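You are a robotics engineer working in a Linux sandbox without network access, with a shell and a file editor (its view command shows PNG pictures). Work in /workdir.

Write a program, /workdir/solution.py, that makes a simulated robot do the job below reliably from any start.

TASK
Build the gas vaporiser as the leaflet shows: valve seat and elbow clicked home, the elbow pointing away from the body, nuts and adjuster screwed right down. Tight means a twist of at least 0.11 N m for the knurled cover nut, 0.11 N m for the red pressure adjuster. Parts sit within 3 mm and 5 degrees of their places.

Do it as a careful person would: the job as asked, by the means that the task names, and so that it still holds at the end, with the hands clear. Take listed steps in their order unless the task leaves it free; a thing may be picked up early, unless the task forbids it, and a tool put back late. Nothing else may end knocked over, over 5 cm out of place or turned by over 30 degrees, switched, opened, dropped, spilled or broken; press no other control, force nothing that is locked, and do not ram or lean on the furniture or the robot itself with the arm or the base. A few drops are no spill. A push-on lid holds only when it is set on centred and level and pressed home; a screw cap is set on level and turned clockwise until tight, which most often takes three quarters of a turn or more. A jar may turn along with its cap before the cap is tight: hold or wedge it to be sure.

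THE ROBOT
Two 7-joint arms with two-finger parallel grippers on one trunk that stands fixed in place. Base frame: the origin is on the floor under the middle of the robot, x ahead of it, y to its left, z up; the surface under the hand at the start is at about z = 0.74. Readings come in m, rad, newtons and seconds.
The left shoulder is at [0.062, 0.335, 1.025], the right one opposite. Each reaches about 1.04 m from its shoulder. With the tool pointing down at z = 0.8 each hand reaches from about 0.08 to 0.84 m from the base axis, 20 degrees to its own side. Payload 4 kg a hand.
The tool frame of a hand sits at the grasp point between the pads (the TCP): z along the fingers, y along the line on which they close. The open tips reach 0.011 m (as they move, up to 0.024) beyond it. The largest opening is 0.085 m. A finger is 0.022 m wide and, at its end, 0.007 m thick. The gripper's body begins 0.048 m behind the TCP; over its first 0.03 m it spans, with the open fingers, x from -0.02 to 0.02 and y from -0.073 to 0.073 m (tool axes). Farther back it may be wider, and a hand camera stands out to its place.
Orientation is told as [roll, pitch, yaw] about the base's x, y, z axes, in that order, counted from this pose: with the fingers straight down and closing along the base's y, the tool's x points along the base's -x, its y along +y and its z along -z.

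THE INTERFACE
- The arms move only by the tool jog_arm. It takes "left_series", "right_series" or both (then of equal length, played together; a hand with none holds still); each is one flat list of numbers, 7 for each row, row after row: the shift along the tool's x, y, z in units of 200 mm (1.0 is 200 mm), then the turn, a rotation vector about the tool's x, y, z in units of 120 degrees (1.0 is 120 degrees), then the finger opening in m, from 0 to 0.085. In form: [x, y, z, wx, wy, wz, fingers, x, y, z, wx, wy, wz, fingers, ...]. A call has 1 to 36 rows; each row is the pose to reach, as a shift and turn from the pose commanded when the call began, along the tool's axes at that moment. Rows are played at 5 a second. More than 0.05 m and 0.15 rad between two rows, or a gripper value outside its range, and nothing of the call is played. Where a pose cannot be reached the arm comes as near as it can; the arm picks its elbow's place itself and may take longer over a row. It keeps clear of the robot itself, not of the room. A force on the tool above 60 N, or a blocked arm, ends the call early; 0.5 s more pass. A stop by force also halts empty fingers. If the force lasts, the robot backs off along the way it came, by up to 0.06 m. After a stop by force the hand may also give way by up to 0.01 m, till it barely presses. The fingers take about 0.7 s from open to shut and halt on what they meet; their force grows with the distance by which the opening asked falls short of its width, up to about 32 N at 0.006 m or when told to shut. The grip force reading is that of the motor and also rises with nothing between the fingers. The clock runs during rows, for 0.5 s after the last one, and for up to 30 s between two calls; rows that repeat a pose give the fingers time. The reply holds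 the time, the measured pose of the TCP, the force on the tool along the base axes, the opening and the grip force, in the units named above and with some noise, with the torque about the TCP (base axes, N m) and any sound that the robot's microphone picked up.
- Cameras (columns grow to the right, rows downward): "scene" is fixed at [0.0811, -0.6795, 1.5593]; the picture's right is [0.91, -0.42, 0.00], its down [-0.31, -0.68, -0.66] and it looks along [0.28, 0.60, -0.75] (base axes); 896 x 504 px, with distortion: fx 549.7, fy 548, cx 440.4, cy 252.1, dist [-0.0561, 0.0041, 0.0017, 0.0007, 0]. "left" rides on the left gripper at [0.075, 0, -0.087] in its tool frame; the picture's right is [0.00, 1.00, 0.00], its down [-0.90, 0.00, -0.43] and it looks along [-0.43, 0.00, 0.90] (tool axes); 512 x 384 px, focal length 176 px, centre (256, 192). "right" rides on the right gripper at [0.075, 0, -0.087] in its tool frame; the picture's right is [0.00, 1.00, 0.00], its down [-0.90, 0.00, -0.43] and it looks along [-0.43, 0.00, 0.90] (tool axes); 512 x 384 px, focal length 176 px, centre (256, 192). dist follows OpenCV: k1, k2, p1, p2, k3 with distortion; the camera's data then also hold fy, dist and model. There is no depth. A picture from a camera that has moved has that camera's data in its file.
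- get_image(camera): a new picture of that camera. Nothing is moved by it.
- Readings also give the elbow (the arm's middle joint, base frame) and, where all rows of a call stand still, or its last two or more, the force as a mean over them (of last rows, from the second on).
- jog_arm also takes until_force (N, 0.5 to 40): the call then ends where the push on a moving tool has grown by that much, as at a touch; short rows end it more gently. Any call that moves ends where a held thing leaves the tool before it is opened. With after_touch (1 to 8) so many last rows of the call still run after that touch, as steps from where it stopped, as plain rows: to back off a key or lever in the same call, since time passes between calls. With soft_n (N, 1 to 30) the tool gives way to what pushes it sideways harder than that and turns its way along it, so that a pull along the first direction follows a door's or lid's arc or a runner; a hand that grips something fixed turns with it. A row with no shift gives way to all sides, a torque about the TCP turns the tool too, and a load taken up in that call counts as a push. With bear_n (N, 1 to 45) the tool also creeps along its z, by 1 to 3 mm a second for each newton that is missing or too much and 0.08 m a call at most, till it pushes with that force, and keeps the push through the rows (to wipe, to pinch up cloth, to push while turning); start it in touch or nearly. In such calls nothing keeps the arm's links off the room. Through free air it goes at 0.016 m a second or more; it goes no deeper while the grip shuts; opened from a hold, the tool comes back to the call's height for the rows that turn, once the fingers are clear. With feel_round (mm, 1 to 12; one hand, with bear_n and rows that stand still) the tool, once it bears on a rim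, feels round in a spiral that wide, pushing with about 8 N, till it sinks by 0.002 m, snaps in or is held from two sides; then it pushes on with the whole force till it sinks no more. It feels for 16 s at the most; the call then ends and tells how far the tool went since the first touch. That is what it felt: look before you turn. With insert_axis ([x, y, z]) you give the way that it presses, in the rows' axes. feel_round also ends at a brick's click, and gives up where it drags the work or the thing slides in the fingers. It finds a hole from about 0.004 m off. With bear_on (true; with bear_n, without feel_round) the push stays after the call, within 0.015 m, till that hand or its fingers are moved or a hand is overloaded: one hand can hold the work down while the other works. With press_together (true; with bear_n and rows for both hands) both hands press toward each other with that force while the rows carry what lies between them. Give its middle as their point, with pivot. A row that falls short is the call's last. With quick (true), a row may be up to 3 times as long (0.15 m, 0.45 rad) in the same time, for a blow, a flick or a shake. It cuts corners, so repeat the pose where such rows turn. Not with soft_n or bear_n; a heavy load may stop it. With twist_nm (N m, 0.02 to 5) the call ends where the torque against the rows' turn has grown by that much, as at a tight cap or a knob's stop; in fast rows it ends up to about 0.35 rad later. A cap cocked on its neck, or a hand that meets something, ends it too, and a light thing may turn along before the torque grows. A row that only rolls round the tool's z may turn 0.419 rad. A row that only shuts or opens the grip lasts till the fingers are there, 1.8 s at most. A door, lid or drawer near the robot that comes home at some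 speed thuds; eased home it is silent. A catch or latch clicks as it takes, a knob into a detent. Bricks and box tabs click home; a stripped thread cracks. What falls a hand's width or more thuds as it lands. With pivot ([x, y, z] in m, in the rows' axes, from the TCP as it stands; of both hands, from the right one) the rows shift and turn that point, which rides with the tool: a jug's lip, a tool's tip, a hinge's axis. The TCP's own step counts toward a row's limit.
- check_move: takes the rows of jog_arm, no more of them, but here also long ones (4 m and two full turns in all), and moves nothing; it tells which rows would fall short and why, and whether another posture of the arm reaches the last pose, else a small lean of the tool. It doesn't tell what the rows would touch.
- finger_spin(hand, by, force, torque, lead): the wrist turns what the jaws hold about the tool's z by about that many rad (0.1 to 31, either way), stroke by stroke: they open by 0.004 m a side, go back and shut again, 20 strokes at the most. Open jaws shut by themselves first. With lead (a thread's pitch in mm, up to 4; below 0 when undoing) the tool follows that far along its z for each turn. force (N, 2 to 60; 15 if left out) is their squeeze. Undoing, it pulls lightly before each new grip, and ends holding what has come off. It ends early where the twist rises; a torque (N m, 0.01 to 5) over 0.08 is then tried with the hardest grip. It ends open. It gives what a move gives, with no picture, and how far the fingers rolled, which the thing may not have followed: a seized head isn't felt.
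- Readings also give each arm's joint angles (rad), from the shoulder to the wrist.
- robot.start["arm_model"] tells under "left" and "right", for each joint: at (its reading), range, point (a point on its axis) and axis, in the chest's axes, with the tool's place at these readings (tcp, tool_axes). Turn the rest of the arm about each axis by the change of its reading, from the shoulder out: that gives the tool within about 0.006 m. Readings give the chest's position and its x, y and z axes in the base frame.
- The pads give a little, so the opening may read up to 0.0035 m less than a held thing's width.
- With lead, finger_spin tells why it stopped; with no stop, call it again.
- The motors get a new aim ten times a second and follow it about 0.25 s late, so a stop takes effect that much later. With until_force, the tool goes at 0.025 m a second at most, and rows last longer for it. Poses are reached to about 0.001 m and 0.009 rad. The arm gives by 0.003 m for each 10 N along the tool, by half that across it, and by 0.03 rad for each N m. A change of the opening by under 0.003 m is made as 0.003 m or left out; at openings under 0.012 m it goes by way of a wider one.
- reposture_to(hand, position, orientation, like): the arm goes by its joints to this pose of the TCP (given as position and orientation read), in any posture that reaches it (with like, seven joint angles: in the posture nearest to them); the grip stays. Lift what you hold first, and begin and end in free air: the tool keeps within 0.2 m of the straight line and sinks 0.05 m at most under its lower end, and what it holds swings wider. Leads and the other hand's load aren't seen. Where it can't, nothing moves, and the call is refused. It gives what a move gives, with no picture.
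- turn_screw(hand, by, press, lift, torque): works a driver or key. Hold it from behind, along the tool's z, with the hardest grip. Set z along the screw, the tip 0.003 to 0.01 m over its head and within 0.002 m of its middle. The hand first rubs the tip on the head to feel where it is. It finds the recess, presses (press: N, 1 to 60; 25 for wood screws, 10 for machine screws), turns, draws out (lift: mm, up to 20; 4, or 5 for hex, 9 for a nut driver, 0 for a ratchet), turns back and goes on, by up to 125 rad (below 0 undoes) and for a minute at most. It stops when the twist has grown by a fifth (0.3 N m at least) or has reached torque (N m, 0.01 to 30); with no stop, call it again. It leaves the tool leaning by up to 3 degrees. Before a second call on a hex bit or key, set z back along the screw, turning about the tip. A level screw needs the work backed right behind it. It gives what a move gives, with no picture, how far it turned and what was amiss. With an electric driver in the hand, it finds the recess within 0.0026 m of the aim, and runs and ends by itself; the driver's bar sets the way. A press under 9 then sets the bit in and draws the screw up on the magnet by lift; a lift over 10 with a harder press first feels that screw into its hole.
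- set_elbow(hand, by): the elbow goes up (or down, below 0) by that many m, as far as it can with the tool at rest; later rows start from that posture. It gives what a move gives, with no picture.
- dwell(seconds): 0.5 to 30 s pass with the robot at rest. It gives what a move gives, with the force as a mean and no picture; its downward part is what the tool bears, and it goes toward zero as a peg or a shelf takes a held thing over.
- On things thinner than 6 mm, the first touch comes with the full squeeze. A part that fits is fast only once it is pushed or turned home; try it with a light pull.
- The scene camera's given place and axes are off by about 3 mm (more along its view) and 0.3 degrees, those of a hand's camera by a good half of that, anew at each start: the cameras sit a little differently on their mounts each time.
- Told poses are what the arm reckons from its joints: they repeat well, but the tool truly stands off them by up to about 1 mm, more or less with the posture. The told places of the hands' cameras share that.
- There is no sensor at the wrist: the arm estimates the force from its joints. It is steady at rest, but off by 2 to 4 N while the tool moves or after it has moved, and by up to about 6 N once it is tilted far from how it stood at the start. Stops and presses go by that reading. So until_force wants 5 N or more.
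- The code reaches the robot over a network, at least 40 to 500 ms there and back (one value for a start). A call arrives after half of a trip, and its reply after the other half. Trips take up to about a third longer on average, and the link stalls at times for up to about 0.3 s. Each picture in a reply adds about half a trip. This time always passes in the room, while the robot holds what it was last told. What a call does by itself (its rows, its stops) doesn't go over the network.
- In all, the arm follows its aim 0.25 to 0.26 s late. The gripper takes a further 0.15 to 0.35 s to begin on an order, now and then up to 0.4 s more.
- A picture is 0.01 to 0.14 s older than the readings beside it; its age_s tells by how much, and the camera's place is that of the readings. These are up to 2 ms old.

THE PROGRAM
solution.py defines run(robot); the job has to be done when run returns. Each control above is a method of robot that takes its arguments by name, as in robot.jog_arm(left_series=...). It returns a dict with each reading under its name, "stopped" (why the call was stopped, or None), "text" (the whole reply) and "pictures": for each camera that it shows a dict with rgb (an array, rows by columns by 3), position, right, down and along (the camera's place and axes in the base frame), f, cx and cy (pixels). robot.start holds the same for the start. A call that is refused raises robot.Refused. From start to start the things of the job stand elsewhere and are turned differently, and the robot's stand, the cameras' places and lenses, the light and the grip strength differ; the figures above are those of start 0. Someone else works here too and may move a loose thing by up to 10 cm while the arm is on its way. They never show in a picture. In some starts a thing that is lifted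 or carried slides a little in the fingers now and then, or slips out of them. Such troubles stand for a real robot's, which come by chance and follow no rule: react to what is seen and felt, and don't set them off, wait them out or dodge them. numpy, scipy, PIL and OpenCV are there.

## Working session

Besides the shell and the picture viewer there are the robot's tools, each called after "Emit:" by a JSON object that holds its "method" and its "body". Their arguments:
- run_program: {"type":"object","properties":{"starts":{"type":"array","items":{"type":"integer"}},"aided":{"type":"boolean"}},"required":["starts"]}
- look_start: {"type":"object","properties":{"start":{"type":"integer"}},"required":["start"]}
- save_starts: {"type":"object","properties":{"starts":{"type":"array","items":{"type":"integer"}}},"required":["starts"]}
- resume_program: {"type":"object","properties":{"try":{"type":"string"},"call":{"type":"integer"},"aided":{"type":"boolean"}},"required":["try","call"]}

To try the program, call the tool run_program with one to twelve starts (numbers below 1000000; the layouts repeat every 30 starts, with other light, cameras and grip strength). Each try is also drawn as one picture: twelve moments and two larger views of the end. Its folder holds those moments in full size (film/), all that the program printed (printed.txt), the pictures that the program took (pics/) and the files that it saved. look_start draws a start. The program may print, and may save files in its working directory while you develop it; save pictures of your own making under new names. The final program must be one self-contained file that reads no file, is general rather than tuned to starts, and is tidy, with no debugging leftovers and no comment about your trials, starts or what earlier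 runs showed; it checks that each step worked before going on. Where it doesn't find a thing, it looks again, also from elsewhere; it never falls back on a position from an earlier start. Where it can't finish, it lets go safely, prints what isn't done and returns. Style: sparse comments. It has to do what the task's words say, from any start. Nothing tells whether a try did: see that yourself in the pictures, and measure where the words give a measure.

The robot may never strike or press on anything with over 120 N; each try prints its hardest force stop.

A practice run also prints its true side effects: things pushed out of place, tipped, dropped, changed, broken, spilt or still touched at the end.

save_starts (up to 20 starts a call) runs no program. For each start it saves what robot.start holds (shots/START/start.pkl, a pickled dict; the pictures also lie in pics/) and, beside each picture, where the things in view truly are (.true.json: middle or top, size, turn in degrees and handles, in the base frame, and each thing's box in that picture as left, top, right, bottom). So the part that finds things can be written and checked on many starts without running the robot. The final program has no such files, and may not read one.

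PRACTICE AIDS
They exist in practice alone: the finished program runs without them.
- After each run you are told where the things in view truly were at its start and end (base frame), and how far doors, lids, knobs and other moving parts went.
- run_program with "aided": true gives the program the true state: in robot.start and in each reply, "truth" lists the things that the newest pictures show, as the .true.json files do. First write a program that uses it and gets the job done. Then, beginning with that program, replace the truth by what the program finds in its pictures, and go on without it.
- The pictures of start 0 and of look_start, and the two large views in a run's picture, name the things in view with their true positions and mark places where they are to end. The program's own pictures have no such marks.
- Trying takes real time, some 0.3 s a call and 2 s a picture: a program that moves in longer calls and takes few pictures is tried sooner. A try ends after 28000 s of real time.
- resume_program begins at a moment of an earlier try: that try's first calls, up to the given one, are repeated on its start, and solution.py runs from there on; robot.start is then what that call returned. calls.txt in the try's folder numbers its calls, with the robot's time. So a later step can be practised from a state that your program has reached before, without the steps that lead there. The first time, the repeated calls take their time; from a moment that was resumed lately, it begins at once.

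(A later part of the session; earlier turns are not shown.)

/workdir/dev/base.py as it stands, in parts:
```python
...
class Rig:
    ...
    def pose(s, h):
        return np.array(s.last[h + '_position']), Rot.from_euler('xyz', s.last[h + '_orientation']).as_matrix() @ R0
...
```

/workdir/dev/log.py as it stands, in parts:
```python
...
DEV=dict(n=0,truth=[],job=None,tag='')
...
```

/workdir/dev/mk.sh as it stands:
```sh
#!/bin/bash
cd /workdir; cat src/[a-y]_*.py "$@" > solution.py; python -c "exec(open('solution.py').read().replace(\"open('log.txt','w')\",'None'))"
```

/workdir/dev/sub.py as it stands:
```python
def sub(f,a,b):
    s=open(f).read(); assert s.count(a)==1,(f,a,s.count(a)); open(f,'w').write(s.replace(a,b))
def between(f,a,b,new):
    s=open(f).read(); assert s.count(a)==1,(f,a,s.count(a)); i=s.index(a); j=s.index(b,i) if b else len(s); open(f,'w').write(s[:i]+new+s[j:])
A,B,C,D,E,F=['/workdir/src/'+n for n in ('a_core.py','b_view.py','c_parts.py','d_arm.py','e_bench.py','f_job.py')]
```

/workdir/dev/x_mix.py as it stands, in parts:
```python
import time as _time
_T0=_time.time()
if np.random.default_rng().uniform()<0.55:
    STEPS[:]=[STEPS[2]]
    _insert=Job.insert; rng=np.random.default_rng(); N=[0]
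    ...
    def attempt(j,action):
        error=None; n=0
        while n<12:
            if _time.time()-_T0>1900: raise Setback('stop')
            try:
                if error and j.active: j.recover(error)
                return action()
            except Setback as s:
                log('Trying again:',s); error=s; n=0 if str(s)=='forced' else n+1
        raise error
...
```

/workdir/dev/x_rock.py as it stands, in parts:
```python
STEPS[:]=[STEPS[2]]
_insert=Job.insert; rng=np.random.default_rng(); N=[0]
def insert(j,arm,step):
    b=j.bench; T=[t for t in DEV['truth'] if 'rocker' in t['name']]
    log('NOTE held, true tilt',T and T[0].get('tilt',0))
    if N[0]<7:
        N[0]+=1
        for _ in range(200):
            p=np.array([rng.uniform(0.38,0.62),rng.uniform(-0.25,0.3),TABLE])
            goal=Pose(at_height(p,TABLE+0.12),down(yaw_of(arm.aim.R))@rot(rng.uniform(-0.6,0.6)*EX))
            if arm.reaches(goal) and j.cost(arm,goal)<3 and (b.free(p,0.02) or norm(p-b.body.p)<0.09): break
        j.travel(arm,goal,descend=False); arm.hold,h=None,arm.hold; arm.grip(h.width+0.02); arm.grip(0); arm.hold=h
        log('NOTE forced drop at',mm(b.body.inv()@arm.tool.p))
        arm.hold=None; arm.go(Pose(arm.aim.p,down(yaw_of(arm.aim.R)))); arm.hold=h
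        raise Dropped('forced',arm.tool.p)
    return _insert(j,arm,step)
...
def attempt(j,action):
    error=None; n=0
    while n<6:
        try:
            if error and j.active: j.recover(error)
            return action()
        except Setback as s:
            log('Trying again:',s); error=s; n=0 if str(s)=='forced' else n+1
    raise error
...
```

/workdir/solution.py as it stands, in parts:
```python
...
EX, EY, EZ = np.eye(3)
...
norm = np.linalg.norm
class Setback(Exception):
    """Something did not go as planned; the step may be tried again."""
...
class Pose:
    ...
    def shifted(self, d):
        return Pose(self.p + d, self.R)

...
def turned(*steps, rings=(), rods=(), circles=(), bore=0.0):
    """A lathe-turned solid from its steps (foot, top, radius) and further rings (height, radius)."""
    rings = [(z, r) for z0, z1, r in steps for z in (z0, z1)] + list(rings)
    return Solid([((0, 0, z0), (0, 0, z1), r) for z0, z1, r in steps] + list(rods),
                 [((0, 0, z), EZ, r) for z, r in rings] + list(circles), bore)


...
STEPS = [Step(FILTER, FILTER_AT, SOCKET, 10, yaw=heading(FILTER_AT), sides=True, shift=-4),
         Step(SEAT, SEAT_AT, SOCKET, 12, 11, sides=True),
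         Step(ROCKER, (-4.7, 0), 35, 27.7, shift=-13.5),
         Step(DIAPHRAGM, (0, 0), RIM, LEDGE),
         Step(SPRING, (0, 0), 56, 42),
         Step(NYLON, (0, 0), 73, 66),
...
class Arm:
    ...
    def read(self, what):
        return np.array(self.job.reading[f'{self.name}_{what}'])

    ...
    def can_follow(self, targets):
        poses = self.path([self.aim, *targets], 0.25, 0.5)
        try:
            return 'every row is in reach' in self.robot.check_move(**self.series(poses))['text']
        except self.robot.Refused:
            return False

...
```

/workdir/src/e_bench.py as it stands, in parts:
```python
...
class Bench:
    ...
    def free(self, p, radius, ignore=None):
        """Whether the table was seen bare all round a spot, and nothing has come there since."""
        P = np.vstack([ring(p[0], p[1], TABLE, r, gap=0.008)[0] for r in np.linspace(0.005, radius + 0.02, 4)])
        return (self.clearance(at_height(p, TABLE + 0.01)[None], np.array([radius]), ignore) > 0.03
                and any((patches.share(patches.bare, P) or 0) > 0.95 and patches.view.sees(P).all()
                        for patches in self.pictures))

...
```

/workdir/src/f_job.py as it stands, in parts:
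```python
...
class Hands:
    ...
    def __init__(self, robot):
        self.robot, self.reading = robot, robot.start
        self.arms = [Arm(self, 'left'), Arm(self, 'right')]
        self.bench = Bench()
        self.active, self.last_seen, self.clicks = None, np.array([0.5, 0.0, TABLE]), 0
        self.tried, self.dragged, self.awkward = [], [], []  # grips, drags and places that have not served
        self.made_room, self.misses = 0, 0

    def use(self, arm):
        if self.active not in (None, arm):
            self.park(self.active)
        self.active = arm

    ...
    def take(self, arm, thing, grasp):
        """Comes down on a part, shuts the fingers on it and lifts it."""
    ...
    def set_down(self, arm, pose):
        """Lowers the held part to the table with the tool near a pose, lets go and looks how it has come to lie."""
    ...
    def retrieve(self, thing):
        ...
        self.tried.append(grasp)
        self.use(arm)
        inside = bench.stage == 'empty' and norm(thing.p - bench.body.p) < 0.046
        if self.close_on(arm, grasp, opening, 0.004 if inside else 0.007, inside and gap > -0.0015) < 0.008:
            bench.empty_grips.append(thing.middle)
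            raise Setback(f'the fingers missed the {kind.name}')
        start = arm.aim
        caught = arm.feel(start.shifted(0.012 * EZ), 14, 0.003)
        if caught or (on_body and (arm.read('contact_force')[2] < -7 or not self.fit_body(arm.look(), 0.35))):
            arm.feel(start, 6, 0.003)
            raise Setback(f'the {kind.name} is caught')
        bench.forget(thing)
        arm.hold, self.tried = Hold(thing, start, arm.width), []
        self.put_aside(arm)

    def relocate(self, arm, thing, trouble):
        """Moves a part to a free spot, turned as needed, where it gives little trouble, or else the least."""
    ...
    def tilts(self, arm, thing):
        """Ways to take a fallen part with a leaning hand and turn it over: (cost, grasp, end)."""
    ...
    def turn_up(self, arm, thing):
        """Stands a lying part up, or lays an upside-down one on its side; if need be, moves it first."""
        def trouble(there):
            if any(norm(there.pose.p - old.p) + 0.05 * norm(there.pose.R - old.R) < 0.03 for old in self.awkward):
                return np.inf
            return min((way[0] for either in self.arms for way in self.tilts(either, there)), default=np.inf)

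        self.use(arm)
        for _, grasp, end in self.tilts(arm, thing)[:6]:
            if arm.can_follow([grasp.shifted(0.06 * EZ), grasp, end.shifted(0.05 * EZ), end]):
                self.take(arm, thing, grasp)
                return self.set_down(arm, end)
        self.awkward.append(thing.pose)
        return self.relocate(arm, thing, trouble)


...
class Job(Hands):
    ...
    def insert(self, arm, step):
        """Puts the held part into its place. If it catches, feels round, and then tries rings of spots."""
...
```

```bash
cd /workdir && cp -r src /tmp/src_bak9 && python - <<'E'
exec(open('dev/sub.py').read())
s=open(F).read()
i=s.index("        def trouble(there):\n            if any(norm(there.pose.p"); j=s.index("        return self.relocate(arm, thing, trouble)")
new='''        def tried(there):
            return any(norm(there.pose.p - old.p) + 0.05 * norm(there.pose.R - old.R) < 0.03 for old in self.turned)

        def works(grasp, end):
            return arm.can_follow([grasp.shifted(0.06 * EZ), grasp, end.shifted(0.05 * EZ), end])

        def trouble(there):
            return min((cost + 2 * (either is not arm or not works(grasp, end)) for either in self.arms
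                        for cost, grasp, end in self.tilts(either, there)[:1] if not tried(there)), default=np.inf)

        self.use(arm)
        ways = [] if tried(thing) else self.tilts(arm, thing)[:6]
        self.turned.append(thing.pose)
        for _, grasp, end in ways:
            if works(grasp, end):
                self.take(arm, thing, grasp)
                return self.set_down(arm, end)
'''
s=s[:i]+new+s[j:]
s=s.replace("self.tried, self.dragged, self.awkward = [], [], []  # grips, drags and places that have not served","self.tried, self.dragged, self.turned = [], [], []  # grips, drags and turnings that are not to be repeated")
assert s.count("arm.read('contact_force')[2] < -7")==1
s=s.replace("arm.read('contact_force')[2] < -7","arm.read('contact_force')[2] < -4.5")
assert 'awkward.append' not in s and 'self.awkward' not in s
open(F,'w').write(s)
r=open('dev/x_rock.py').read()
r=r.replace("STEPS[:]=[STEPS[2]]","import time as _time\n_T0=_time.time()\nK=2 if np.random.default_rng().uniform()<0.7 else len(STEPS)-1\nSTEPS.insert(0,STEPS.pop(K))")
r=r.replace("    b=j.bench; T=[t for t in DEV['truth'] if 'rocker' in t['name']]\n","    b=j.bench; T=[t for t in DEV['truth'] if ('rocker' if K==2 else 'elbow') in t['name']]\n")
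r=r.replace("if N[0]<7:","if N[0]>=8 or _time.time()-_T0>1000: N[0]=99; raise Setback('stop')\n    else:").replace("(b.free(p,0.02) or norm(p-b.body.p)<0.09)","b.free(p,0.03)")
r=r.replace("    while n<6:\n","    while n<12:\n        if N[0]==99 or _time.time()-_T0>1400: raise Setback('stop' if N[0]==99 else 'time')\n")
open('dev/x_rock2.py','w').write(r)
E
cat dev/x_rock2.py | head -24; grep -n "def wanted" -A4 src/e_bench.py; grep -n "def stage" -A6 src/e_bench.py; grep -n "def step" -A3 src/f_job.py; sed -n 1,28p src/e_bench.py | tail -22; bash dev/mk.sh dev/log.py dev/x_rock2.py && python -m py_compile solution.py; awk 'length>125' src/*.py
```

```text
import time as _time
_T0=_time.time()
K=2 if np.random.default_rng().uniform()<0.7 else len(STEPS)-1
STEPS.insert(0,STEPS.pop(K))
_insert=Job.insert; rng=np.random.default_rng(); N=[0]
def insert(j,arm,step):
    b=j.bench; T=[t for t in DEV['truth'] if ('rocker' if K==2 else 'elbow') in t['name']]
    log('NOTE held, true tilt',T and T[0].get('tilt',0))
    if N[0]>=8 or _time.time()-_T0>1000: N[0]=99; raise Setback('stop')
    else:
        N[0]+=1
        for _ in range(200):
            p=np.array([rng.uniform(0.38,0.62),rng.uniform(-0.25,0.3),TABLE])
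            goal=Pose(at_height(p,TABLE+0.12),down(yaw_of(arm.aim.R))@rot(rng.uniform(-0.6,0.6)*EX))
            if arm.reaches(goal) and j.cost(arm,goal)<3 and b.free(p,0.03): break
        j.travel(arm,goal,descend=False); arm.hold,h=None,arm.hold; arm.grip(h.width+0.02); arm.grip(0); arm.hold=h
        log('NOTE forced drop at',mm(b.body.inv()@arm.tool.p))
        arm.hold=None; arm.go(Pose(arm.aim.p,down(yaw_of(arm.aim.R)))); arm.hold=h
        raise Dropped('forced',arm.tool.p)
    return _insert(j,arm,step)
Job.insert=insert
def attempt(j,action):
    error=None; n=0
    while n<12:
155:    def wanted(self):
156-        return list(dict.fromkeys(step.kind for step in STEPS if step not in self.done))
157-
158-    def behind_leaflet(self, P, eye):
159-        """Which points stand behind the leaflet or are hidden by it."""
146:    def stage(self):
147-        kinds = [step.kind for step in self.done]
148-        return 'covered' if COVER in kinds else 'open' if DIAPHRAGM in kinds else 'empty'
149-
150-    @property
151-    def shape(self):
152-        return body_shape(self.stage, [step.at for step in self.done if step.kind is NUT])
533:    def step(self):
534-        return next(step for step in STEPS if step not in self.bench.done)
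535-
536-    def plan(self, step, thing, arms):

    def __init__(self, kind, posture, spot, offset, score, view):
        self.kind, self.posture, self.score, self.view = kind, posture, score, view
        self.p, self.pose = spot.p, spot @ offset
        self.quality = score / norm(spot.p - view.camera.p)
        self.original = self

    def carried(self, carry):
        """The same part as it would lie after a move."""
        other = copy.copy(self)
        other.p, other.pose = carry @ self.p, carry @ self.pose
        return other

    def flip(self):
        self.posture, self.pose = 'upside down', self.pose @ self.kind.flip

    @property
    def middle(self):
        return self.pose @ (0, 0, self.kind.height / 2)

    @property
    def handles(self):
```

Emit:
{"method": "run_program", "body": {"starts": [189,190,191,192,193,194,195,196,197,198,199,200], "aided": true}}

```text
start 189: the program ran to its end; ended at 423 s after 194 calls; force stops 0; side effects: none; picture: runs/041_start189/film.png
truly, at the start (base frame, m): vaporiser body middle [0.467, 0.096, 0.768], turned -90.0 degrees; bronze filter thimble middle [0.5, 0.22, 0.751], turned 59.0 degrees; valve rocker middle [0.4, 0.31, 0.745], turned 109.0 degrees; orange bossed diaphragm middle [0.308, 0.153, 0.749], turned 95.0 degrees; blue main spring middle [0.498, 0.409, 0.755], turned 94.0 degrees; nylon spring seat middle [0.311, 0.42, 0.747], turned -65.0 degrees; black tower cover middle [0.52, -0.133, 0.764], turned 176.0 degrees; brass valve seat middle [0.596, 0.192, 0.748], turned -88.0 degrees; knurled cover nut middle [0.423, -0.065, 0.746], turned -141.0 degrees; knurled cover nut middle [0.375, -0.037, 0.746], turned 100.0 degrees; knurled cover nut middle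 [0.332, -0.155, 0.746], turned -66.0 degrees; knurled cover nut middle [0.379, -0.238, 0.746], turned 150.0 degrees; red pressure adjuster middle [0.583, 0.085, 0.751], turned -29.0 degrees; green outlet elbow middle [0.478, -0.291, 0.756], turned -40.0 degrees; vaporiser leaflet middle [0.72, 0.129, 0.873], turned -89.0 degrees
truly, at the end (base frame, m): vaporiser body middle [0.467, 0.096, 0.768], turned -90.0 degrees; bronze filter thimble middle [0.5, 0.22, 0.751], turned 59.0 degrees; valve rocker middle [0.463, 0.305, 0.745], turned 156.0 degrees; orange bossed diaphragm middle [0.308, 0.153, 0.749], turned 95.0 degrees; blue main spring middle [0.498, 0.409, 0.755], turned 94.0 degrees; nylon spring seat middle [0.311, 0.42, 0.747], turned -65.0 degrees; black tower cover middle [0.52, -0.133, 0.764], turned 176.0 degrees; brass valve seat middle [0.596, 0.192, 0.748], turned -88.0 degrees; knurled cover nut middle [0.423, -0.065, 0.746], turned -141.0 degrees; knurled cover nut middle [0.375, -0.037, 0.746], turned 100.0 degrees; knurled cover nut middle [0.332, -0.155, 0.746], turned -66.0 degrees; red pressure adjuster middle [0.583, 0.085, 0.751], turned -29.0 degrees; green outlet elbow middle [0.478, -0.291, 0.756], turned -40.0 degrees; length of timber middle [0.79, 0.57, 0.759], turned -86.0 degrees

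start 190: the program ran to its end; ended at 456 s after 186 calls; force stops 0; side effects: none; picture: runs/041_start190/film.png
truly, at the start (base frame, m): vaporiser body middle [0.566, 0.096, 0.768], turned -90.0 degrees; bronze filter thimble middle [0.709, 0.494, 0.751], turned 107.0 degrees; valve rocker middle [0.684, 0.156, 0.745], turned -101.0 degrees; orange bossed diaphragm middle [0.45, 0.274, 0.749], turned 148.0 degrees; blue main spring middle [0.588, 0.367, 0.755], turned 141.0 degrees; nylon spring seat middle [0.347, 0.269, 0.747], turned -11.0 degrees; black tower cover middle [0.723, -0.227, 0.764], turned 68.0 degrees; brass valve seat middle [0.672, 0.096, 0.748], turned -107.0 degrees; knurled cover nut middle [0.601, -0.031, 0.746], turned -163.0 degrees; knurled cover nut middle [0.379, 0.03, 0.746], turned 90.0 degrees; knurled cover nut middle [0.5, -0.166, 0.746], turned 6.0 degrees; knurled cover nut middle [0.373, -0.165, 0.746], turned -99.0 degrees; red pressure adjuster middle [0.681, 0.034, 0.751], turned -173.0 degrees; green outlet elbow middle [0.563, -0.282, 0.751], turned -71.0 degrees
truly, at the end (base frame, m): vaporiser body middle [0.566, 0.096, 0.768], turned -90.0 degrees; bronze filter thimble middle [0.709, 0.494, 0.751], turned 107.0 degrees; valve rocker middle [0.549, -0.114, 0.745], turned -89.0 degrees; orange bossed diaphragm middle [0.45, 0.274, 0.749], turned 148.0 degrees; blue main spring middle [0.588, 0.367, 0.755], turned 141.0 degrees; nylon spring seat middle [0.347, 0.269, 0.747], turned -11.0 degrees; black tower cover middle [0.723, -0.227, 0.764], turned 68.0 degrees; brass valve seat middle [0.672, 0.096, 0.748], turned -107.0 degrees; knurled cover nut middle [0.601, -0.031,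 0.746], turned -163.0 degrees; knurled cover nut middle [0.379, 0.03, 0.746], turned 90.0 degrees; knurled cover nut middle [0.5, -0.166, 0.746], turned 6.0 degrees; knurled cover nut middle [0.373, -0.165, 0.746], turned -99.0 degrees; red pressure adjuster middle [0.681, 0.034, 0.751], turned -173.0 degrees; green outlet elbow middle [0.563, -0.282, 0.751], turned -71.0 degrees

start 191: the program ran to its end; ended at 433 s after 153 calls; force stops 0; side effects: none; picture: runs/041_start191/film.png
truly, at the start (base frame, m): vaporiser body middle [0.562, -0.03, 0.768], turned -59.0 degrees; bronze filter thimble middle [0.75, 0.204, 0.751], turned -177.0 degrees; valve rocker middle [0.462, 0.207, 0.745], turned -176.0 degrees; orange bossed diaphragm middle [0.754, 0.32, 0.749], turned 103.0 degrees; blue main spring middle [0.737, 0.01, 0.755], turned -166.0 degrees; nylon spring seat middle [0.628, 0.178, 0.747], turned -21.0 degrees; black tower cover middle [0.692, -0.354, 0.764], turned -127.0 degrees; brass valve seat middle [0.71, 0.125, 0.748], turned -151.0 degrees; knurled cover nut middle [0.423, -0.119, 0.746], turned 142.0 degrees; knurled cover nut middle [0.402, -0.171, 0.746], turned 107.0 degrees; knurled cover nut middle [0.457, -0.254, 0.746], turned -110.0 degrees; knurled cover nut middle [0.395, -0.261, 0.746], turned -64.0 degrees; red pressure adjuster middle [0.657, -0.209, 0.751], turned 106.0 degrees; green outlet elbow middle [0.451, -0.385, 0.751], turned -7.0 degrees
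truly, at the end (base frame, m): vaporiser body middle [0.562, -0.03, 0.768], turned -59.0 degrees; bronze filter thimble middle [0.75, 0.204, 0.751], turned -177.0 degrees; valve rocker middle [0.537, 0.132, 0.745], turned 161.0 degrees; orange bossed diaphragm middle [0.754, 0.32, 0.749], turned 103.0 degrees; blue main spring middle [0.737, 0.01, 0.755], turned -166.0 degrees; nylon spring seat middle [0.628, 0.178, 0.747], turned -21.0 degrees; black tower cover middle [0.692, -0.354, 0.764], turned -127.0 degrees; brass valve seat middle [0.71, 0.125, 0.748], turned -151.0 degrees; knurled cover nut middle [0.423, -0.119, 0.746], turned 142.0 degrees; knurled cover nut middle [0.402, -0.171, 0.746], turned 107.0 degrees; knurled cover nut middle [0.457, -0.254, 0.746], turned -110.0 degrees; knurled cover nut middle [0.395, -0.261, 0.746], turned -64.0 degrees; red pressure adjuster middle [0.657, -0.209, 0.751], turned 106.0 degrees; green outlet elbow middle [0.451, -0.385, 0.751], turned -7.0 degrees

start 192: the program ran to its end; ended at 690 s after 253 calls; force stops 0; side effects: none; picture: runs/041_start192/film.png
truly, at the start (base frame, m): vaporiser body middle [0.485, -0.053, 0.768], turned -85.0 degrees; bronze filter thimble middle [0.593, 0.018, 0.751], turned -56.0 degrees; valve rocker middle [0.309, 0.047, 0.745], turned -112.0 degrees; orange bossed diaphragm middle [0.569, 0.204, 0.749], turned 70.0 degrees; blue main spring middle [0.364, 0.085, 0.755], turned -175.0 degrees; nylon spring seat middle [0.401, 0.213, 0.747], turned 70.0 degrees; black tower cover middle [0.55, -0.256, 0.764], turned 133.0 degrees; brass valve seat middle [0.515, 0.075, 0.748], turned 47.0 degrees; knurled cover nut middle [0.36, -0.185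, 0.746], turned 54.0 degrees; knurled cover nut middle [0.418, -0.192, 0.746], turned -8.0 degrees; knurled cover nut middle [0.394, -0.401, 0.746], turned -26.0 degrees; knurled cover nut middle [0.444, -0.386, 0.746], turned -9.0 degrees; red pressure adjuster middle [0.655, -0.106, 0.751], turned -53.0 degrees; green outlet elbow middle [0.428, -0.28, 0.751], turned 78.0 degrees
truly, at the end (base frame, m): vaporiser body middle [0.485, -0.053, 0.768], turned -85.0 degrees; bronze filter thimble middle [0.593, 0.018, 0.751], turned -56.0 degrees; valve rocker middle [0.321, -0.089, 0.745], turned -104.0 degrees; orange bossed diaphragm middle [0.569, 0.204, 0.749], turned 70.0 degrees; blue main spring middle [0.364, 0.085, 0.755], turned -175.0 degrees; nylon spring seat middle [0.401, 0.213, 0.747], turned 70.0 degrees; black tower cover middle [0.55, -0.256, 0.764], turned 133.0 degrees; brass valve seat middle [0.515, 0.075, 0.748], turned 47.0 degrees; knurled cover nut middle [0.36, -0.185, 0.746], turned 54.0 degrees; knurled cover nut middle [0.418, -0.192, 0.746], turned -8.0 degrees; knurled cover nut middle [0.394, -0.401, 0.746], turned -26.0 degrees; knurled cover nut middle [0.444, -0.386, 0.746], turned -9.0 degrees; red pressure adjuster middle [0.655, -0.106, 0.751], turned -53.0 degrees; green outlet elbow middle [0.428, -0.28, 0.751], turned 78.0 degrees; length of timber middle [0.84, 0.42, 0.759], turned -86.0 degrees

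start 193: the program ran to its end; ended at 414 s after 199 calls; force stops 0; side effects: none; picture: runs/041_start193/film.png
truly, at the start (base frame, m): vaporiser body middle [0.493, 0.05, 0.768], turned -89.0 degrees; bronze filter thimble middle [0.456, 0.209, 0.751], turned 139.0 degrees; valve rocker middle [0.333, 0.434, 0.745], turned -17.0 degrees; orange bossed diaphragm middle [0.652, 0.404, 0.749], turned -88.0 degrees; blue main spring middle [0.568, 0.233, 0.755], turned 32.0 degrees; nylon spring seat middle [0.308, 0.179, 0.747], turned 140.0 degrees; black tower cover middle [0.594, -0.195, 0.764], turned 93.0 degrees; brass valve seat middle [0.606, 0.166, 0.748], turned 39.0 degrees; knurled cover nut middle [0.334, 0.032, 0.746], turned 21.0 degrees; knurled cover nut middle [0.359, -0.113, 0.746], turned -67.0 degrees; knurled cover nut middle [0.456, -0.082, 0.746], turned 125.0 degrees; knurled cover nut middle [0.483, -0.203, 0.746], turned -131.0 degrees; red pressure adjuster middle [0.637, 0.102, 0.751], turned -59.0 degrees; green outlet elbow middle [0.591, -0.316, 0.751], turned 125.0 degrees; vaporiser leaflet middle [0.792, 0.026, 0.873], turned -95.0 degrees
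truly, at the end (base frame, m): vaporiser body middle [0.493, 0.05, 0.768], turned -89.0 degrees; bronze filter thimble middle [0.456, 0.209, 0.751], turned 139.0 degrees; valve rocker middle [0.372, 0.212, 0.745], turned -105.0 degrees; orange bossed diaphragm middle [0.652, 0.404, 0.749], turned -88.0 degrees; blue main spring middle [0.568, 0.233, 0.755], turned 32.0 degrees; nylon spring seat middle [0.308, 0.179, 0.747], turned 140.0 degrees; black tower cover middle [0.594, -0.195, 0.764], turned 93.0 degrees; brass valve seat middle [0.606, 0.166, 0.748], turned 39.0 degrees; knurled cover nut middle [0.334, 0.032, 0.746], turned 21.0 degrees; knurled cover nut middle [0.359, -0.113, 0.746], turned -67.0 degrees; knurled cover nut middle [0.456, -0.082, 0.746], turned 125.0 degrees; knurled cover nut middle [0.483, -0.203, 0.746], turned -131.0 degrees; red pressure adjuster middle [0.637, 0.102, 0.751], turned -59.0 degrees; green outlet elbow middle [0.591, -0.316, 0.751], turned 125.0 degrees; length of timber middle [0.84, 0.52, 0.759], turned -86.0 degrees

start 194: the program ran to its end; ended at 355 s after 182 calls; force stops 0; side effects: none; picture: runs/041_start194/film.png
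truly, at the start (base frame, m): vaporiser body middle [0.455, 0.05, 0.768], turned -96.0 degrees; bronze filter thimble middle [0.705, 0.185, 0.751], turned -25.0 degrees; valve rocker middle [0.282, 0.172, 0.745], turned -105.0 degrees; orange bossed diaphragm middle [0.478, 0.258, 0.749], turned 169.0 degrees; blue main spring middle [0.345, 0.077, 0.755], turned -86.0 degrees; nylon spring seat middle [0.319, 0.335, 0.747], turned 135.0 degrees; black tower cover middle [0.488, -0.265, 0.764], turned -92.0 degrees; brass valve seat middle [0.567, 0.074, 0.748], turned 99.0 degrees; knurled cover nut middle [0.284, -0.007, 0.746], turned -163.0 degrees; knurled cover nut middle [0.327, -0.207, 0.746], turned 137.0 degrees; knurled cover nut middle [0.293, -0.326, 0.746], turned -105.0 degrees; knurled cover nut middle [0.37, -0.371, 0.746], turned 59.0 degrees; red pressure adjuster middle [0.552, -0.092, 0.751], turned 79.0 degrees; green outlet elbow middle [0.478, -0.418, 0.751], turned -11.0 degrees; vaporiser leaflet middle [0.754, -0.068, 0.873], turned -96.0 degrees
truly, at the end (base frame, m): vaporiser body middle [0.455, 0.05, 0.768], turned -96.0 degrees; bronze filter thimble middle [0.705, 0.185, 0.751], turned -25.0 degrees; valve rocker middle [0.429, -0.137, 0.745], turned -72.0 degrees; orange bossed diaphragm middle [0.478, 0.258, 0.749], turned 169.0 degrees; blue main spring middle [0.345, 0.077, 0.755], turned -86.0 degrees; black tower cover middle [0.488, -0.265, 0.764], turned -92.0 degrees; brass valve seat middle [0.567, 0.074, 0.748], turned 99.0 degrees; knurled cover nut middle [0.284, -0.007, 0.746], turned -163.0 degrees; knurled cover nut middle [0.327, -0.207, 0.746], turned 137.0 degrees; knurled cover nut middle [0.293, -0.326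, 0.746], turned -105.0 degrees; knurled cover nut middle [0.37, -0.371, 0.746], turned 59.0 degrees; red pressure adjuster middle [0.552, -0.092, 0.751], turned 79.0 degrees; green outlet elbow middle [0.478, -0.418, 0.751], turned -11.0 degrees; length of timber middle [0.79, 0.47, 0.759], turned -86.0 degrees

start 195: the program ran to its end; ended at 419 s after 192 calls; force stops 0; side effects: none; picture: runs/041_start195/film.png
truly, at the start (base frame, m): vaporiser body middle [0.517, -0.119, 0.768], turned -86.0 degrees; bronze filter thimble middle [0.649, 0.284, 0.751], turned -119.0 degrees; valve rocker middle [0.658, 0.117, 0.745], turned -154.0 degrees; orange bossed diaphragm middle [0.517, 0.272, 0.749], turned 49.0 degrees; blue main spring middle [0.522, 0.021, 0.755], turned 150.0 degrees; nylon spring seat middle [0.426, 0.017, 0.747], turned 92.0 degrees; black tower cover middle [0.631, -0.315, 0.764], turned -73.0 degrees; brass valve seat middle [0.664, -0.031, 0.748], turned 29.0 degrees; knurled cover nut middle [0.526, -0.28, 0.746], turned 113.0 degrees; knurled cover nut middle [0.398, -0.237, 0.746], turned -169.0 degrees; knurled cover nut middle [0.545, -0.416, 0.746], turned -155.0 degrees; knurled cover nut middle [0.428, -0.375, 0.746], turned 64.0 degrees; red pressure adjuster middle [0.679, -0.146, 0.751], turned -67.0 degrees; green outlet elbow middle [0.673, -0.499, 0.751], turned 168.0 degrees
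truly, at the end (base frame, m): vaporiser body middle [0.517, -0.119, 0.768], turned -86.0 degrees; bronze filter thimble middle [0.649, 0.284, 0.751], turned -119.0 degrees; valve rocker middle [0.525, 0.137, 0.745], turned -91.0 degrees; orange bossed diaphragm middle [0.517, 0.272, 0.749], turned 49.0 degrees; blue main spring middle [0.522, 0.021, 0.755], turned 150.0 degrees; nylon spring seat middle [0.426, 0.017, 0.747], turned 92.0 degrees; black tower cover middle [0.631, -0.315, 0.764], turned -73.0 degrees; brass valve seat middle [0.664, -0.031, 0.748], turned 29.0 degrees; knurled cover nut middle [0.526, -0.28, 0.746], turned 113.0 degrees; knurled cover nut middle [0.398, -0.237, 0.746], turned -169.0 degrees; knurled cover nut middle [0.545, -0.416, 0.746], turned -155.0 degrees; knurled cover nut middle [0.428, -0.375, 0.746], turned 64.0 degrees; red pressure adjuster middle [0.679, -0.146, 0.751], turned -67.0 degrees; green outlet elbow middle [0.673, -0.499, 0.751], turned 168.0 degrees

start 196: the program ran to its end; ended at 505 s after 180 calls; force stops 0; side effects: none; picture: runs/041_start196/film.png
truly, at the start (base frame, m): vaporiser body middle [0.457, 0.062, 0.768], turned -94.0 degrees; bronze filter thimble middle [0.397, 0.216, 0.751], turned -160.0 degrees; valve rocker middle [0.46, 0.356, 0.745], turned 177.0 degrees; orange bossed diaphragm middle [0.562, 0.344, 0.749], turned 94.0 degrees; blue main spring middle [0.356, 0.365, 0.755], turned 18.0 degrees; nylon spring seat middle [0.262, 0.218, 0.747], turned 54.0 degrees; black tower cover middle [0.49, -0.203, 0.764], turned 76.0 degrees; brass valve seat middle [0.57, 0.159, 0.748], turned 120.0 degrees; knurled cover nut middle [0.34, 0.005, 0.746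], turned 118.0 degrees; knurled cover nut middle [0.428, -0.068, 0.746], turned 120.0 degrees; knurled cover nut middle [0.289, -0.122, 0.746], turned -117.0 degrees; knurled cover nut middle [0.34, -0.222, 0.746], turned 127.0 degrees; red pressure adjuster middle [0.529, -0.057, 0.751], turned 73.0 degrees; green outlet elbow middle [0.454, -0.378, 0.751], turned -127.0 degrees; vaporiser leaflet middle [0.721, 0.047, 0.873], turned -93.0 degrees
truly, at the end (base frame, m): vaporiser body middle [0.457, 0.062, 0.768], turned -94.0 degrees; bronze filter thimble middle [0.397, 0.216, 0.751], turned -160.0 degrees; valve rocker middle [0.46, 0.356, 0.745], turned 177.0 degrees; orange bossed diaphragm middle [0.562, 0.344, 0.749], turned 94.0 degrees; blue main spring middle [0.356, 0.365, 0.755], turned 18.0 degrees; nylon spring seat middle [0.262, 0.218, 0.747], turned 54.0 degrees; black tower cover middle [0.49, -0.203, 0.764], turned 76.0 degrees; brass valve seat middle [0.57, 0.159, 0.748], turned 120.0 degrees; knurled cover nut middle [0.34, 0.005, 0.746], turned 118.0 degrees; knurled cover nut middle [0.428, -0.068, 0.746], turned 120.0 degrees; knurled cover nut middle [0.289, -0.122, 0.746], turned -117.0 degrees; knurled cover nut middle [0.34, -0.222, 0.746], turned 127.0 degrees; red pressure adjuster middle [0.529, -0.057, 0.751], turned 73.0 degrees; green outlet elbow middle [0.292, 0.109, 0.756], turned 131.0 degrees; length of timber middle [0.79, 0.52, 0.759], turned -86.0 degrees

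start 197: the program ran to its end; ended at 445 s after 181 calls; force stops 0; side effects: none; picture: runs/041_start197/film.png
truly, at the start (base frame, m): vaporiser body middle [0.486, 0.024, 0.768], turned 7.0 degrees; bronze filter thimble middle [0.481, -0.115, 0.751], turned -85.0 degrees; valve rocker middle [0.293, 0.069, 0.745], turned 51.0 degrees; orange bossed diaphragm middle [0.588, 0.332, 0.749], turned -76.0 degrees; blue main spring middle [0.67, 0.239, 0.755], turned 176.0 degrees; nylon spring seat middle [0.365, 0.331, 0.747], turned 72.0 degrees; black tower cover middle [0.571, -0.287, 0.764], turned 97.0 degrees; brass valve seat middle [0.44, 0.185, 0.748], turned -178.0 degrees; knurled cover nut middle [0.356, -0.026, 0.746], turned -14.0 degrees; knurled cover nut middle [0.468, -0.216, 0.746], turned -179.0 degrees; knurled cover nut middle [0.404, -0.258, 0.746], turned 119.0 degrees; knurled cover nut middle [0.374, -0.183, 0.746], turned 21.0 degrees; red pressure adjuster middle [0.537, -0.129, 0.751], turned 95.0 degrees; green outlet elbow middle [0.469, -0.398, 0.751], turned -81.0 degrees; vaporiser leaflet middle [0.782, -0.019, 0.873], turned -89.0 degrees
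truly, at the end (base frame, m): vaporiser body middle [0.486, 0.024, 0.768], turned 7.0 degrees; bronze filter thimble middle [0.481, -0.115, 0.751], turned -85.0 degrees; valve rocker middle [0.513, 0.156, 0.745], turned 152.0 degrees; orange bossed diaphragm middle [0.588, 0.332, 0.749], turned -76.0 degrees; blue main spring middle [0.67, 0.239, 0.755], turned 176.0 degrees; nylon spring seat middle [0.365, 0.331, 0.747], turned 72.0 degrees; black tower cover middle [0.571, -0.287, 0.764], turned 97.0 degrees; brass valve seat middle [0.44, 0.185, 0.748], turned -178.0 degrees; knurled cover nut middle [0.356, -0.026, 0.746], turned -14.0 degrees; knurled cover nut middle [0.468, -0.216, 0.746], turned -179.0 degrees; knurled cover nut middle [0.404, -0.258, 0.746], turned 119.0 degrees; knurled cover nut middle [0.374, -0.183, 0.746], turned 21.0 degrees; red pressure adjuster middle [0.517, -0.217, 0.751], turned 92.0 degrees; green outlet elbow middle [0.469, -0.398, 0.751], turned -81.0 degrees; length of timber middle [0.84, 0.47, 0.759], turned -86.0 degrees

start 198: the program ran to its end; ended at 424 s after 187 calls; force stops 0; side effects: none; picture: runs/041_start198/film.png
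truly, at the start (base frame, m): vaporiser body middle [0.516, 0.096, 0.768], turned -90.0 degrees; bronze filter thimble middle [0.332, 0.175, 0.751], turned -16.0 degrees; valve rocker middle [0.39, 0.215, 0.745], turned -153.0 degrees; orange bossed diaphragm middle [0.516, 0.309, 0.749], turned 61.0 degrees; blue main spring middle [0.382, 0.115, 0.755], turned -2.0 degrees; nylon spring seat middle [0.455, 0.44, 0.747], turned -142.0 degrees; black tower cover middle [0.61, -0.149, 0.764], turned 94.0 degrees; brass valve seat middle [0.62, 0.246, 0.748], turned -113.0 degrees; knurled cover nut middle [0.385, 0.044, 0.746], turned 170.0 degrees; knurled cover nut middle [0.312, -0.079, 0.746], turned 98.0 degrees; knurled cover nut middle [0.436, -0.137, 0.746], turned 84.0 degrees; knurled cover nut middle [0.371, -0.26, 0.746], turned -39.0 degrees; red pressure adjuster middle [0.632, 0.147, 0.751], turned 86.0 degrees; green outlet elbow middle [0.604, -0.324, 0.751], turned -2.0 degrees; vaporiser leaflet middle [0.809, 0.131, 0.873], turned -93.0 degrees
truly, at the end (base frame, m): vaporiser body middle [0.516, 0.096, 0.768], turned -90.0 degrees; bronze filter thimble middle [0.332, 0.175, 0.751], turned -16.0 degrees; valve rocker middle [0.635, -0.009, 0.745], turned -49.0 degrees; orange bossed diaphragm middle [0.516, 0.309, 0.749], turned 61.0 degrees; blue main spring middle [0.382, 0.115, 0.755], turned -2.0 degrees; nylon spring seat middle [0.455, 0.44, 0.747], turned -142.0 degrees; black tower cover middle [0.61, -0.149, 0.764], turned 94.0 degrees; brass valve seat middle [0.62, 0.246, 0.748], turned -113.0 degrees; knurled cover nut middle [0.385, 0.044, 0.746], turned 170.0 degrees; knurled cover nut middle [0.312, -0.079, 0.746], turned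 98.0 degrees; knurled cover nut middle [0.436, -0.137, 0.746], turned 84.0 degrees; knurled cover nut middle [0.371, -0.26, 0.746], turned -39.0 degrees; red pressure adjuster middle [0.632, 0.147, 0.751], turned 86.0 degrees; green outlet elbow middle [0.604, -0.324, 0.751], turned -2.0 degrees; length of timber middle [0.84, 0.57, 0.759], turned -86.0 degrees

start 199: the program ran to its end; ended at 417 s after 167 calls; force stops 0; side effects: none; picture: runs/041_start199/film.png
truly, at the start (base frame, m): vaporiser body middle [0.529, 0.054, 0.768], turned 86.0 degrees; bronze filter thimble middle [0.614, 0.25, 0.751], turned -108.0 degrees; valve rocker middle [0.758, 0.383, 0.745], turned -154.0 degrees; orange bossed diaphragm middle [0.481, 0.243, 0.749], turned -166.0 degrees; blue main spring middle [0.573, 0.424, 0.755], turned -141.0 degrees; nylon spring seat middle [0.522, 0.353, 0.747], turned 37.0 degrees; black tower cover middle [0.616, -0.17, 0.764], turned -177.0 degrees; brass valve seat middle [0.597, 0.322, 0.748], turned -147.0 degrees; knurled cover nut middle [0.395, -0.077, 0.746], turned 156.0 degrees; knurled cover nut middle [0.474, -0.125, 0.746], turned 35.0 degrees; knurled cover nut middle [0.445, -0.229, 0.746], turned 155.0 degrees; knurled cover nut middle [0.334, -0.207, 0.746], turned 137.0 degrees; red pressure adjuster middle [0.658, -0.048, 0.751], turned -103.0 degrees; green outlet elbow middle [0.621, -0.34, 0.751], turned -36.0 degrees
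truly, at the end (base frame, m): vaporiser body middle [0.529, 0.054, 0.768], turned 86.0 degrees; bronze filter thimble middle [0.614, 0.25, 0.751], turned -108.0 degrees; valve rocker middle [0.392, 0.01, 0.745], turned 135.0 degrees; orange bossed diaphragm middle [0.481, 0.243, 0.749], turned -166.0 degrees; blue main spring middle [0.573, 0.424, 0.755], turned -141.0 degrees; nylon spring seat middle [0.522, 0.353, 0.747], turned 37.0 degrees; black tower cover middle [0.616, -0.17, 0.764], turned -177.0 degrees; brass valve seat middle [0.597, 0.322, 0.748], turned -147.0 degrees; knurled cover nut middle [0.395, -0.077, 0.746], turned 156.0 degrees; knurled cover nut middle [0.474, -0.125, 0.746], turned 35.0 degrees; knurled cover nut middle [0.445, -0.229, 0.746], turned 155.0 degrees; knurled cover nut middle [0.334, -0.207, 0.746], turned 137.0 degrees; red pressure adjuster middle [0.658, -0.048, 0.751], turned -103.0 degrees; green outlet elbow middle [0.621, -0.34, 0.751], turned -36.0 degrees

start 200: the program ran to its end; ended at 379 s after 124 calls; force stops 0; side effects: none; picture: runs/041_start200/film.png
truly, at the start (base frame, m): vaporiser body middle [0.496, -0.061, 0.768], turned -95.0 degrees; bronze filter thimble middle [0.376, 0.095, 0.751], turned -90.0 degrees; valve rocker middle [0.392, 0.182, 0.745], turned 157.0 degrees; orange bossed diaphragm middle [0.558, 0.155, 0.749], turned 103.0 degrees; blue main spring middle [0.433, 0.089, 0.755], turned -100.0 degrees; nylon spring seat middle [0.425, 0.358, 0.747], turned -163.0 degrees; black tower cover middle [0.57, -0.262, 0.764], turned -178.0 degrees; brass valve seat middle [0.683, 0.151, 0.748], turned -56.0 degrees; knurled cover nut middle [0.424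, -0.205, 0.746], turned 47.0 degrees; knurled cover nut middle [0.379, -0.268, 0.746], turned 104.0 degrees; knurled cover nut middle [0.317, -0.211, 0.746], turned 113.0 degrees; knurled cover nut middle [0.444, -0.272, 0.746], turned 77.0 degrees; red pressure adjuster middle [0.626, -0.081, 0.751], turned 147.0 degrees; green outlet elbow middle [0.441, -0.397, 0.751], turned -30.0 degrees; vaporiser leaflet middle [0.779, -0.105, 0.873], turned -92.0 degrees
truly, at the end (base frame, m): vaporiser body middle [0.496, -0.061, 0.768], turned -95.0 degrees; bronze filter thimble middle [0.376, 0.095, 0.751], turned -90.0 degrees; valve rocker middle [0.603, 0.313, 0.745], turned 77.0 degrees; orange bossed diaphragm middle [0.558, 0.155, 0.749], turned 103.0 degrees; blue main spring middle [0.433, 0.089, 0.755], turned -100.0 degrees; nylon spring seat middle [0.425, 0.358, 0.747], turned -163.0 degrees; black tower cover middle [0.57, -0.262, 0.764], turned -178.0 degrees; brass valve seat middle [0.683, 0.151, 0.748], turned -56.0 degrees; knurled cover nut middle [0.424, -0.205, 0.746], turned 47.0 degrees; knurled cover nut middle [0.379, -0.268, 0.746], turned 104.0 degrees; knurled cover nut middle [0.317, -0.211, 0.746], turned 113.0 degrees; knurled cover nut middle [0.444, -0.272, 0.746], turned 77.0 degrees; red pressure adjuster middle [0.626, -0.081, 0.751], turned 147.0 degrees; green outlet elbow middle [0.441, -0.397, 0.751], turned -30.0 degrees; length of timber middle [0.84, 0.42, 0.759], turned -86.0 degrees
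```

```bash
cd /workdir && for r in runs/041*; do echo "${r: -3}: drops $(grep -c 'NOTE forced' $r/log.txt) turn_up $(grep -c '^  turn_up' $r/log.txt) reloc $(grep -c '^  relocate' $r/log.txt) heldtilt[$(grep 'NOTE held' $r/log.txt | awk '{printf "%s ",$NF}')] | $(grep -E 'Trying again|Not done|Traceback|Error' $r/log.txt | grep -v forced | sort | uniq -c | tr -s ' ' | tr '\n' ';' | cut -c1-230)"; done
```

```text
189: drops 4 turn_up 2 reloc 1 heldtilt[0 1 0 0 0 ] |  1 Not done: rocker, filter, valve seat, diaphragm, spring, spring seat, cover, nut, nut, nut, nut, adjuster, elbow (stop); 1 Trying again: stop;
190: drops 8 turn_up 0 reloc 0 heldtilt[0 0 0 0 0 0 0 0 1 ] |  1 Not done: rocker, filter, valve seat, diaphragm, spring, spring seat, cover, nut, nut, nut, nut, adjuster, elbow (stop); 1 Trying again: stop;
191: drops 4 turn_up 0 reloc 1 heldtilt[0 0 0 0 1 ] |  1 Not done: rocker, filter, valve seat, diaphragm, spring, spring seat, cover, nut, nut, nut, nut, adjuster, elbow (stop); 1 Trying again: stop; 1 Trying again: the fingers missed the rocker;
192: drops 5 turn_up 2 reloc 1 heldtilt[0 0 0 0 0 1 ] |  1 Not done: rocker, filter, valve seat, diaphragm, spring, spring seat, cover, nut, nut, nut, nut, adjuster, elbow (stop); 1 Trying again: stop; 1 Trying again: the left arm does not get clear; 2 Trying again: the left arm does n
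193: drops 8 turn_up 0 reloc 1 heldtilt[0 0 0 0 0 1 0 0 0 ] |  1 Not done: rocker, filter, valve seat, diaphragm, spring, spring seat, cover, nut, nut, nut, nut, adjuster, elbow (stop); 1 Trying again: stop;
194: drops 8 turn_up 0 reloc 0 heldtilt[0 0 0 0 0 0 0 0 0 ] |  1 Not done: rocker, filter, valve seat, diaphragm, spring, spring seat, cover, nut, nut, nut, nut, adjuster, elbow (stop); 1 Trying again: stop;
195: drops 5 turn_up 2 reloc 1 heldtilt[0 0 0 0 0 0 ] |  1 Not done: rocker, filter, valve seat, diaphragm, spring, spring seat, cover, nut, nut, nut, nut, adjuster, elbow (stop); 1 Trying again: stop; 1 Trying again: the rocker slipped out of the fingers;
196: drops 1 turn_up 3 reloc 1 heldtilt[0 0 ] |  1 Not done: elbow, filter, valve seat, rocker, diaphragm, spring, spring seat, cover, nut, nut, nut, nut, adjuster (stop); 1 Trying again: stop; 1 Trying again: the right arm does not reach its pose;
197: drops 7 turn_up 0 reloc 0 heldtilt[0 0 0 0 0 0 0 0 ] |  1 Not done: rocker, filter, valve seat, diaphragm, spring, spring seat, cover, nut, nut, nut, nut, adjuster, elbow (stop); 1 Trying again: stop; 1 Trying again: the rocker has slid in the fingers; 1 Trying again: the rocker slipp
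198: drops 8 turn_up 0 reloc 0 heldtilt[0 0 0 0 0 0 0 0 0 ] |  1 Not done: rocker, filter, valve seat, diaphragm, spring, spring seat, cover, nut, nut, nut, nut, adjuster, elbow (stop); 1 Trying again: stop;
199: drops 5 turn_up 0 reloc 0 heldtilt[0 0 0 0 0 0 ] |  1 Not done: rocker, filter, valve seat, diaphragm, spring, spring seat, cover, nut, nut, nut, nut, adjuster, elbow (stop); 1 Trying again: stop; 1 Trying again: the fingers missed the rocker;
200: drops 2 turn_up 0 reloc 0 heldtilt[0 0 0 ] |  1 Not done: rocker, filter, valve seat, diaphragm, spring, spring seat, cover, nut, nut, nut, nut, adjuster, elbow (stop); 1 Trying again: stop; 1 Trying again: the fingers missed the rocker;
```

```bash
cd /workdir && bash dev/mk.sh && python -m py_compile solution.py && cp solution.py keep/v4.py && wc -l solution.py && awk 'length>125' solution.py | wc -l; grep -nE "truth|DEV|open\(|pickle|imwrite|sleep|import |print\(" solution.py; python -m pyflakes solution.py 2>&1 | head; python - <<'E'
import ast,re
s=open('/workdir/solution.py').read(); t=ast.parse(s)
names=[n.name for n in ast.walk(t) if isinstance(n,(ast.FunctionDef,ast.ClassDef))]+[x.id for n in t.body if isinstance(n,ast.Assign) for tt in n.targets for x in ast.walk(tt) if isinstance(x,ast.Name)]
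print('used once:',[n for n in set(names) if len(re.findall(r'\b'+n+r'\b',s))<2])
E
grep -n "#" solution.py | grep -v -- "-----" | cut -c1-150
```

```text
2100 solution.py
0
2:import copy
3:import re
4:from itertools import product
6:import cv2
7:import numpy as np
8:from scipy import ndimage
9:from scipy.spatial.transform import Rotation
2063:                print(f'Trying again: {setback}')
2090:                print(setback)
2098:        print('Not done:', ', '.join(step.kind.name for step in STEPS if step not in job.bench.done), f'({error})')
python3.13: No module named pyflakes
used once: ['KINDS', '__matmul__', '__call__']
19:WALL = 0.6  # the arm's joints stay on the near side of this y
255:# Colours as they differ from the table's: log red/green, log green/blue, log brightness.
324:# Edge pieces, in mm; a shape is a function from the eye's place to points and tangents.
951:        self.missed, self.empty_grips = [], []  # where a part seemed to be, but a closer look or the fingers found none
1016:        # A part may have run together with glare or with its neighbour.
1077:            main |= ndimage.binary_closing(main, np.ones((9, 9))) & some  # across a glint
1223:        self.tried, self.dragged, self.turned = [], [], []  # grips, drags and turnings that are not to be repeated
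1519:        def gain(p, way):  # a rolling part goes half as far as the fingers
1638:        if thing.kind is ROCKER:  # stood on its end a little past upright, it falls over the right way
1698:        self.hold = None  # how the present step's part was taken
1699:        self.seat = None  # the tool's pose on the body once the present step's part is in
1700:        self.lost = None  # where a part was dropped, till it is found
1701:        self.sought = None  # the step of a part that is being got out of an awkward place
```

```bash
cd /workdir && grep -n "KINDS" solution.py src/*.py dev/*.py | cut -c1-140; head -1 solution.py; grep -n -B3 -A3 "^KINDS" src/c_parts.py
```

```text
solution.py:524:KINDS = [FILTER, SEAT, ROCKER, DIAPHRAGM, SPRING, NYLON, COVER, NUT, ADJUSTER, ELBOW]
src/c_parts.py:132:KINDS = [FILTER, SEAT, ROCKER, DIAPHRAGM, SPRING, NYLON, COVER, NUT, ADJUSTER, ELBOW]
dev/off.py:50:KN={k.name:k for k in KINDS}
dev/show.py:5:    run,n,*name=a.split(':'); v=lv(run,int(n)); b=v.b; b.dropped=set(KINDS); p=Patches(v); b.notice(p)
dev/t9.py:5:    kind=KN[k]; v=V[0]; b=v.b; b.dropped=set(KINDS); b.notice(Patches(v))
"""Builds the gas vaporiser in the order of its leaflet."""
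129-                             circles=[((x, 0, BARB_AT), EX, r)
130-                                      for x, r in ((18.5, 6.4), (24.7, 6.4), (31, 6.4), (BARB_TIP, 4.8))]),
131-             'green', 37, 32, 26, 14, period=360)
132:KINDS = [FILTER, SEAT, ROCKER, DIAPHRAGM, SPRING, NYLON, COVER, NUT, ADJUSTER, ELBOW]
133-
134-
135-class Step:
```

```bash
cd /workdir && sed -i '/^KINDS = /d' src/c_parts.py && sed -i 's/^KN={k.name:k for k in KINDS}/KINDS=list(dict.fromkeys(s.kind for s in STEPS)); KN={k.name:k for k in KINDS}/' dev/off.py && bash dev/mk.sh && python -m py_compile solution.py && python -c "
import importlib.util,builtins,symtable
s=open('solution.py').read(); g={}; exec(compile(s,'s','exec'),g)
def walk(t):
    for x in t.get_symbols():
        if x.is_global() and x.is_referenced() and x.get_name() not in g and not hasattr(builtins,x.get_name()): print('undefined',x.get_name(),t.get_name())
    for c in t.get_children(): walk(c)
walk(symtable.symtable(s,'s','exec')); print('names ok')
" && cp solution.py keep/v4.py && md5sum solution.py
```

```text
undefined x top
undefined r top
undefined stud top
undefined rise top
undefined y top
names ok
92ddbe086c64d0d8ee1a762039b15947  solution.py
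```

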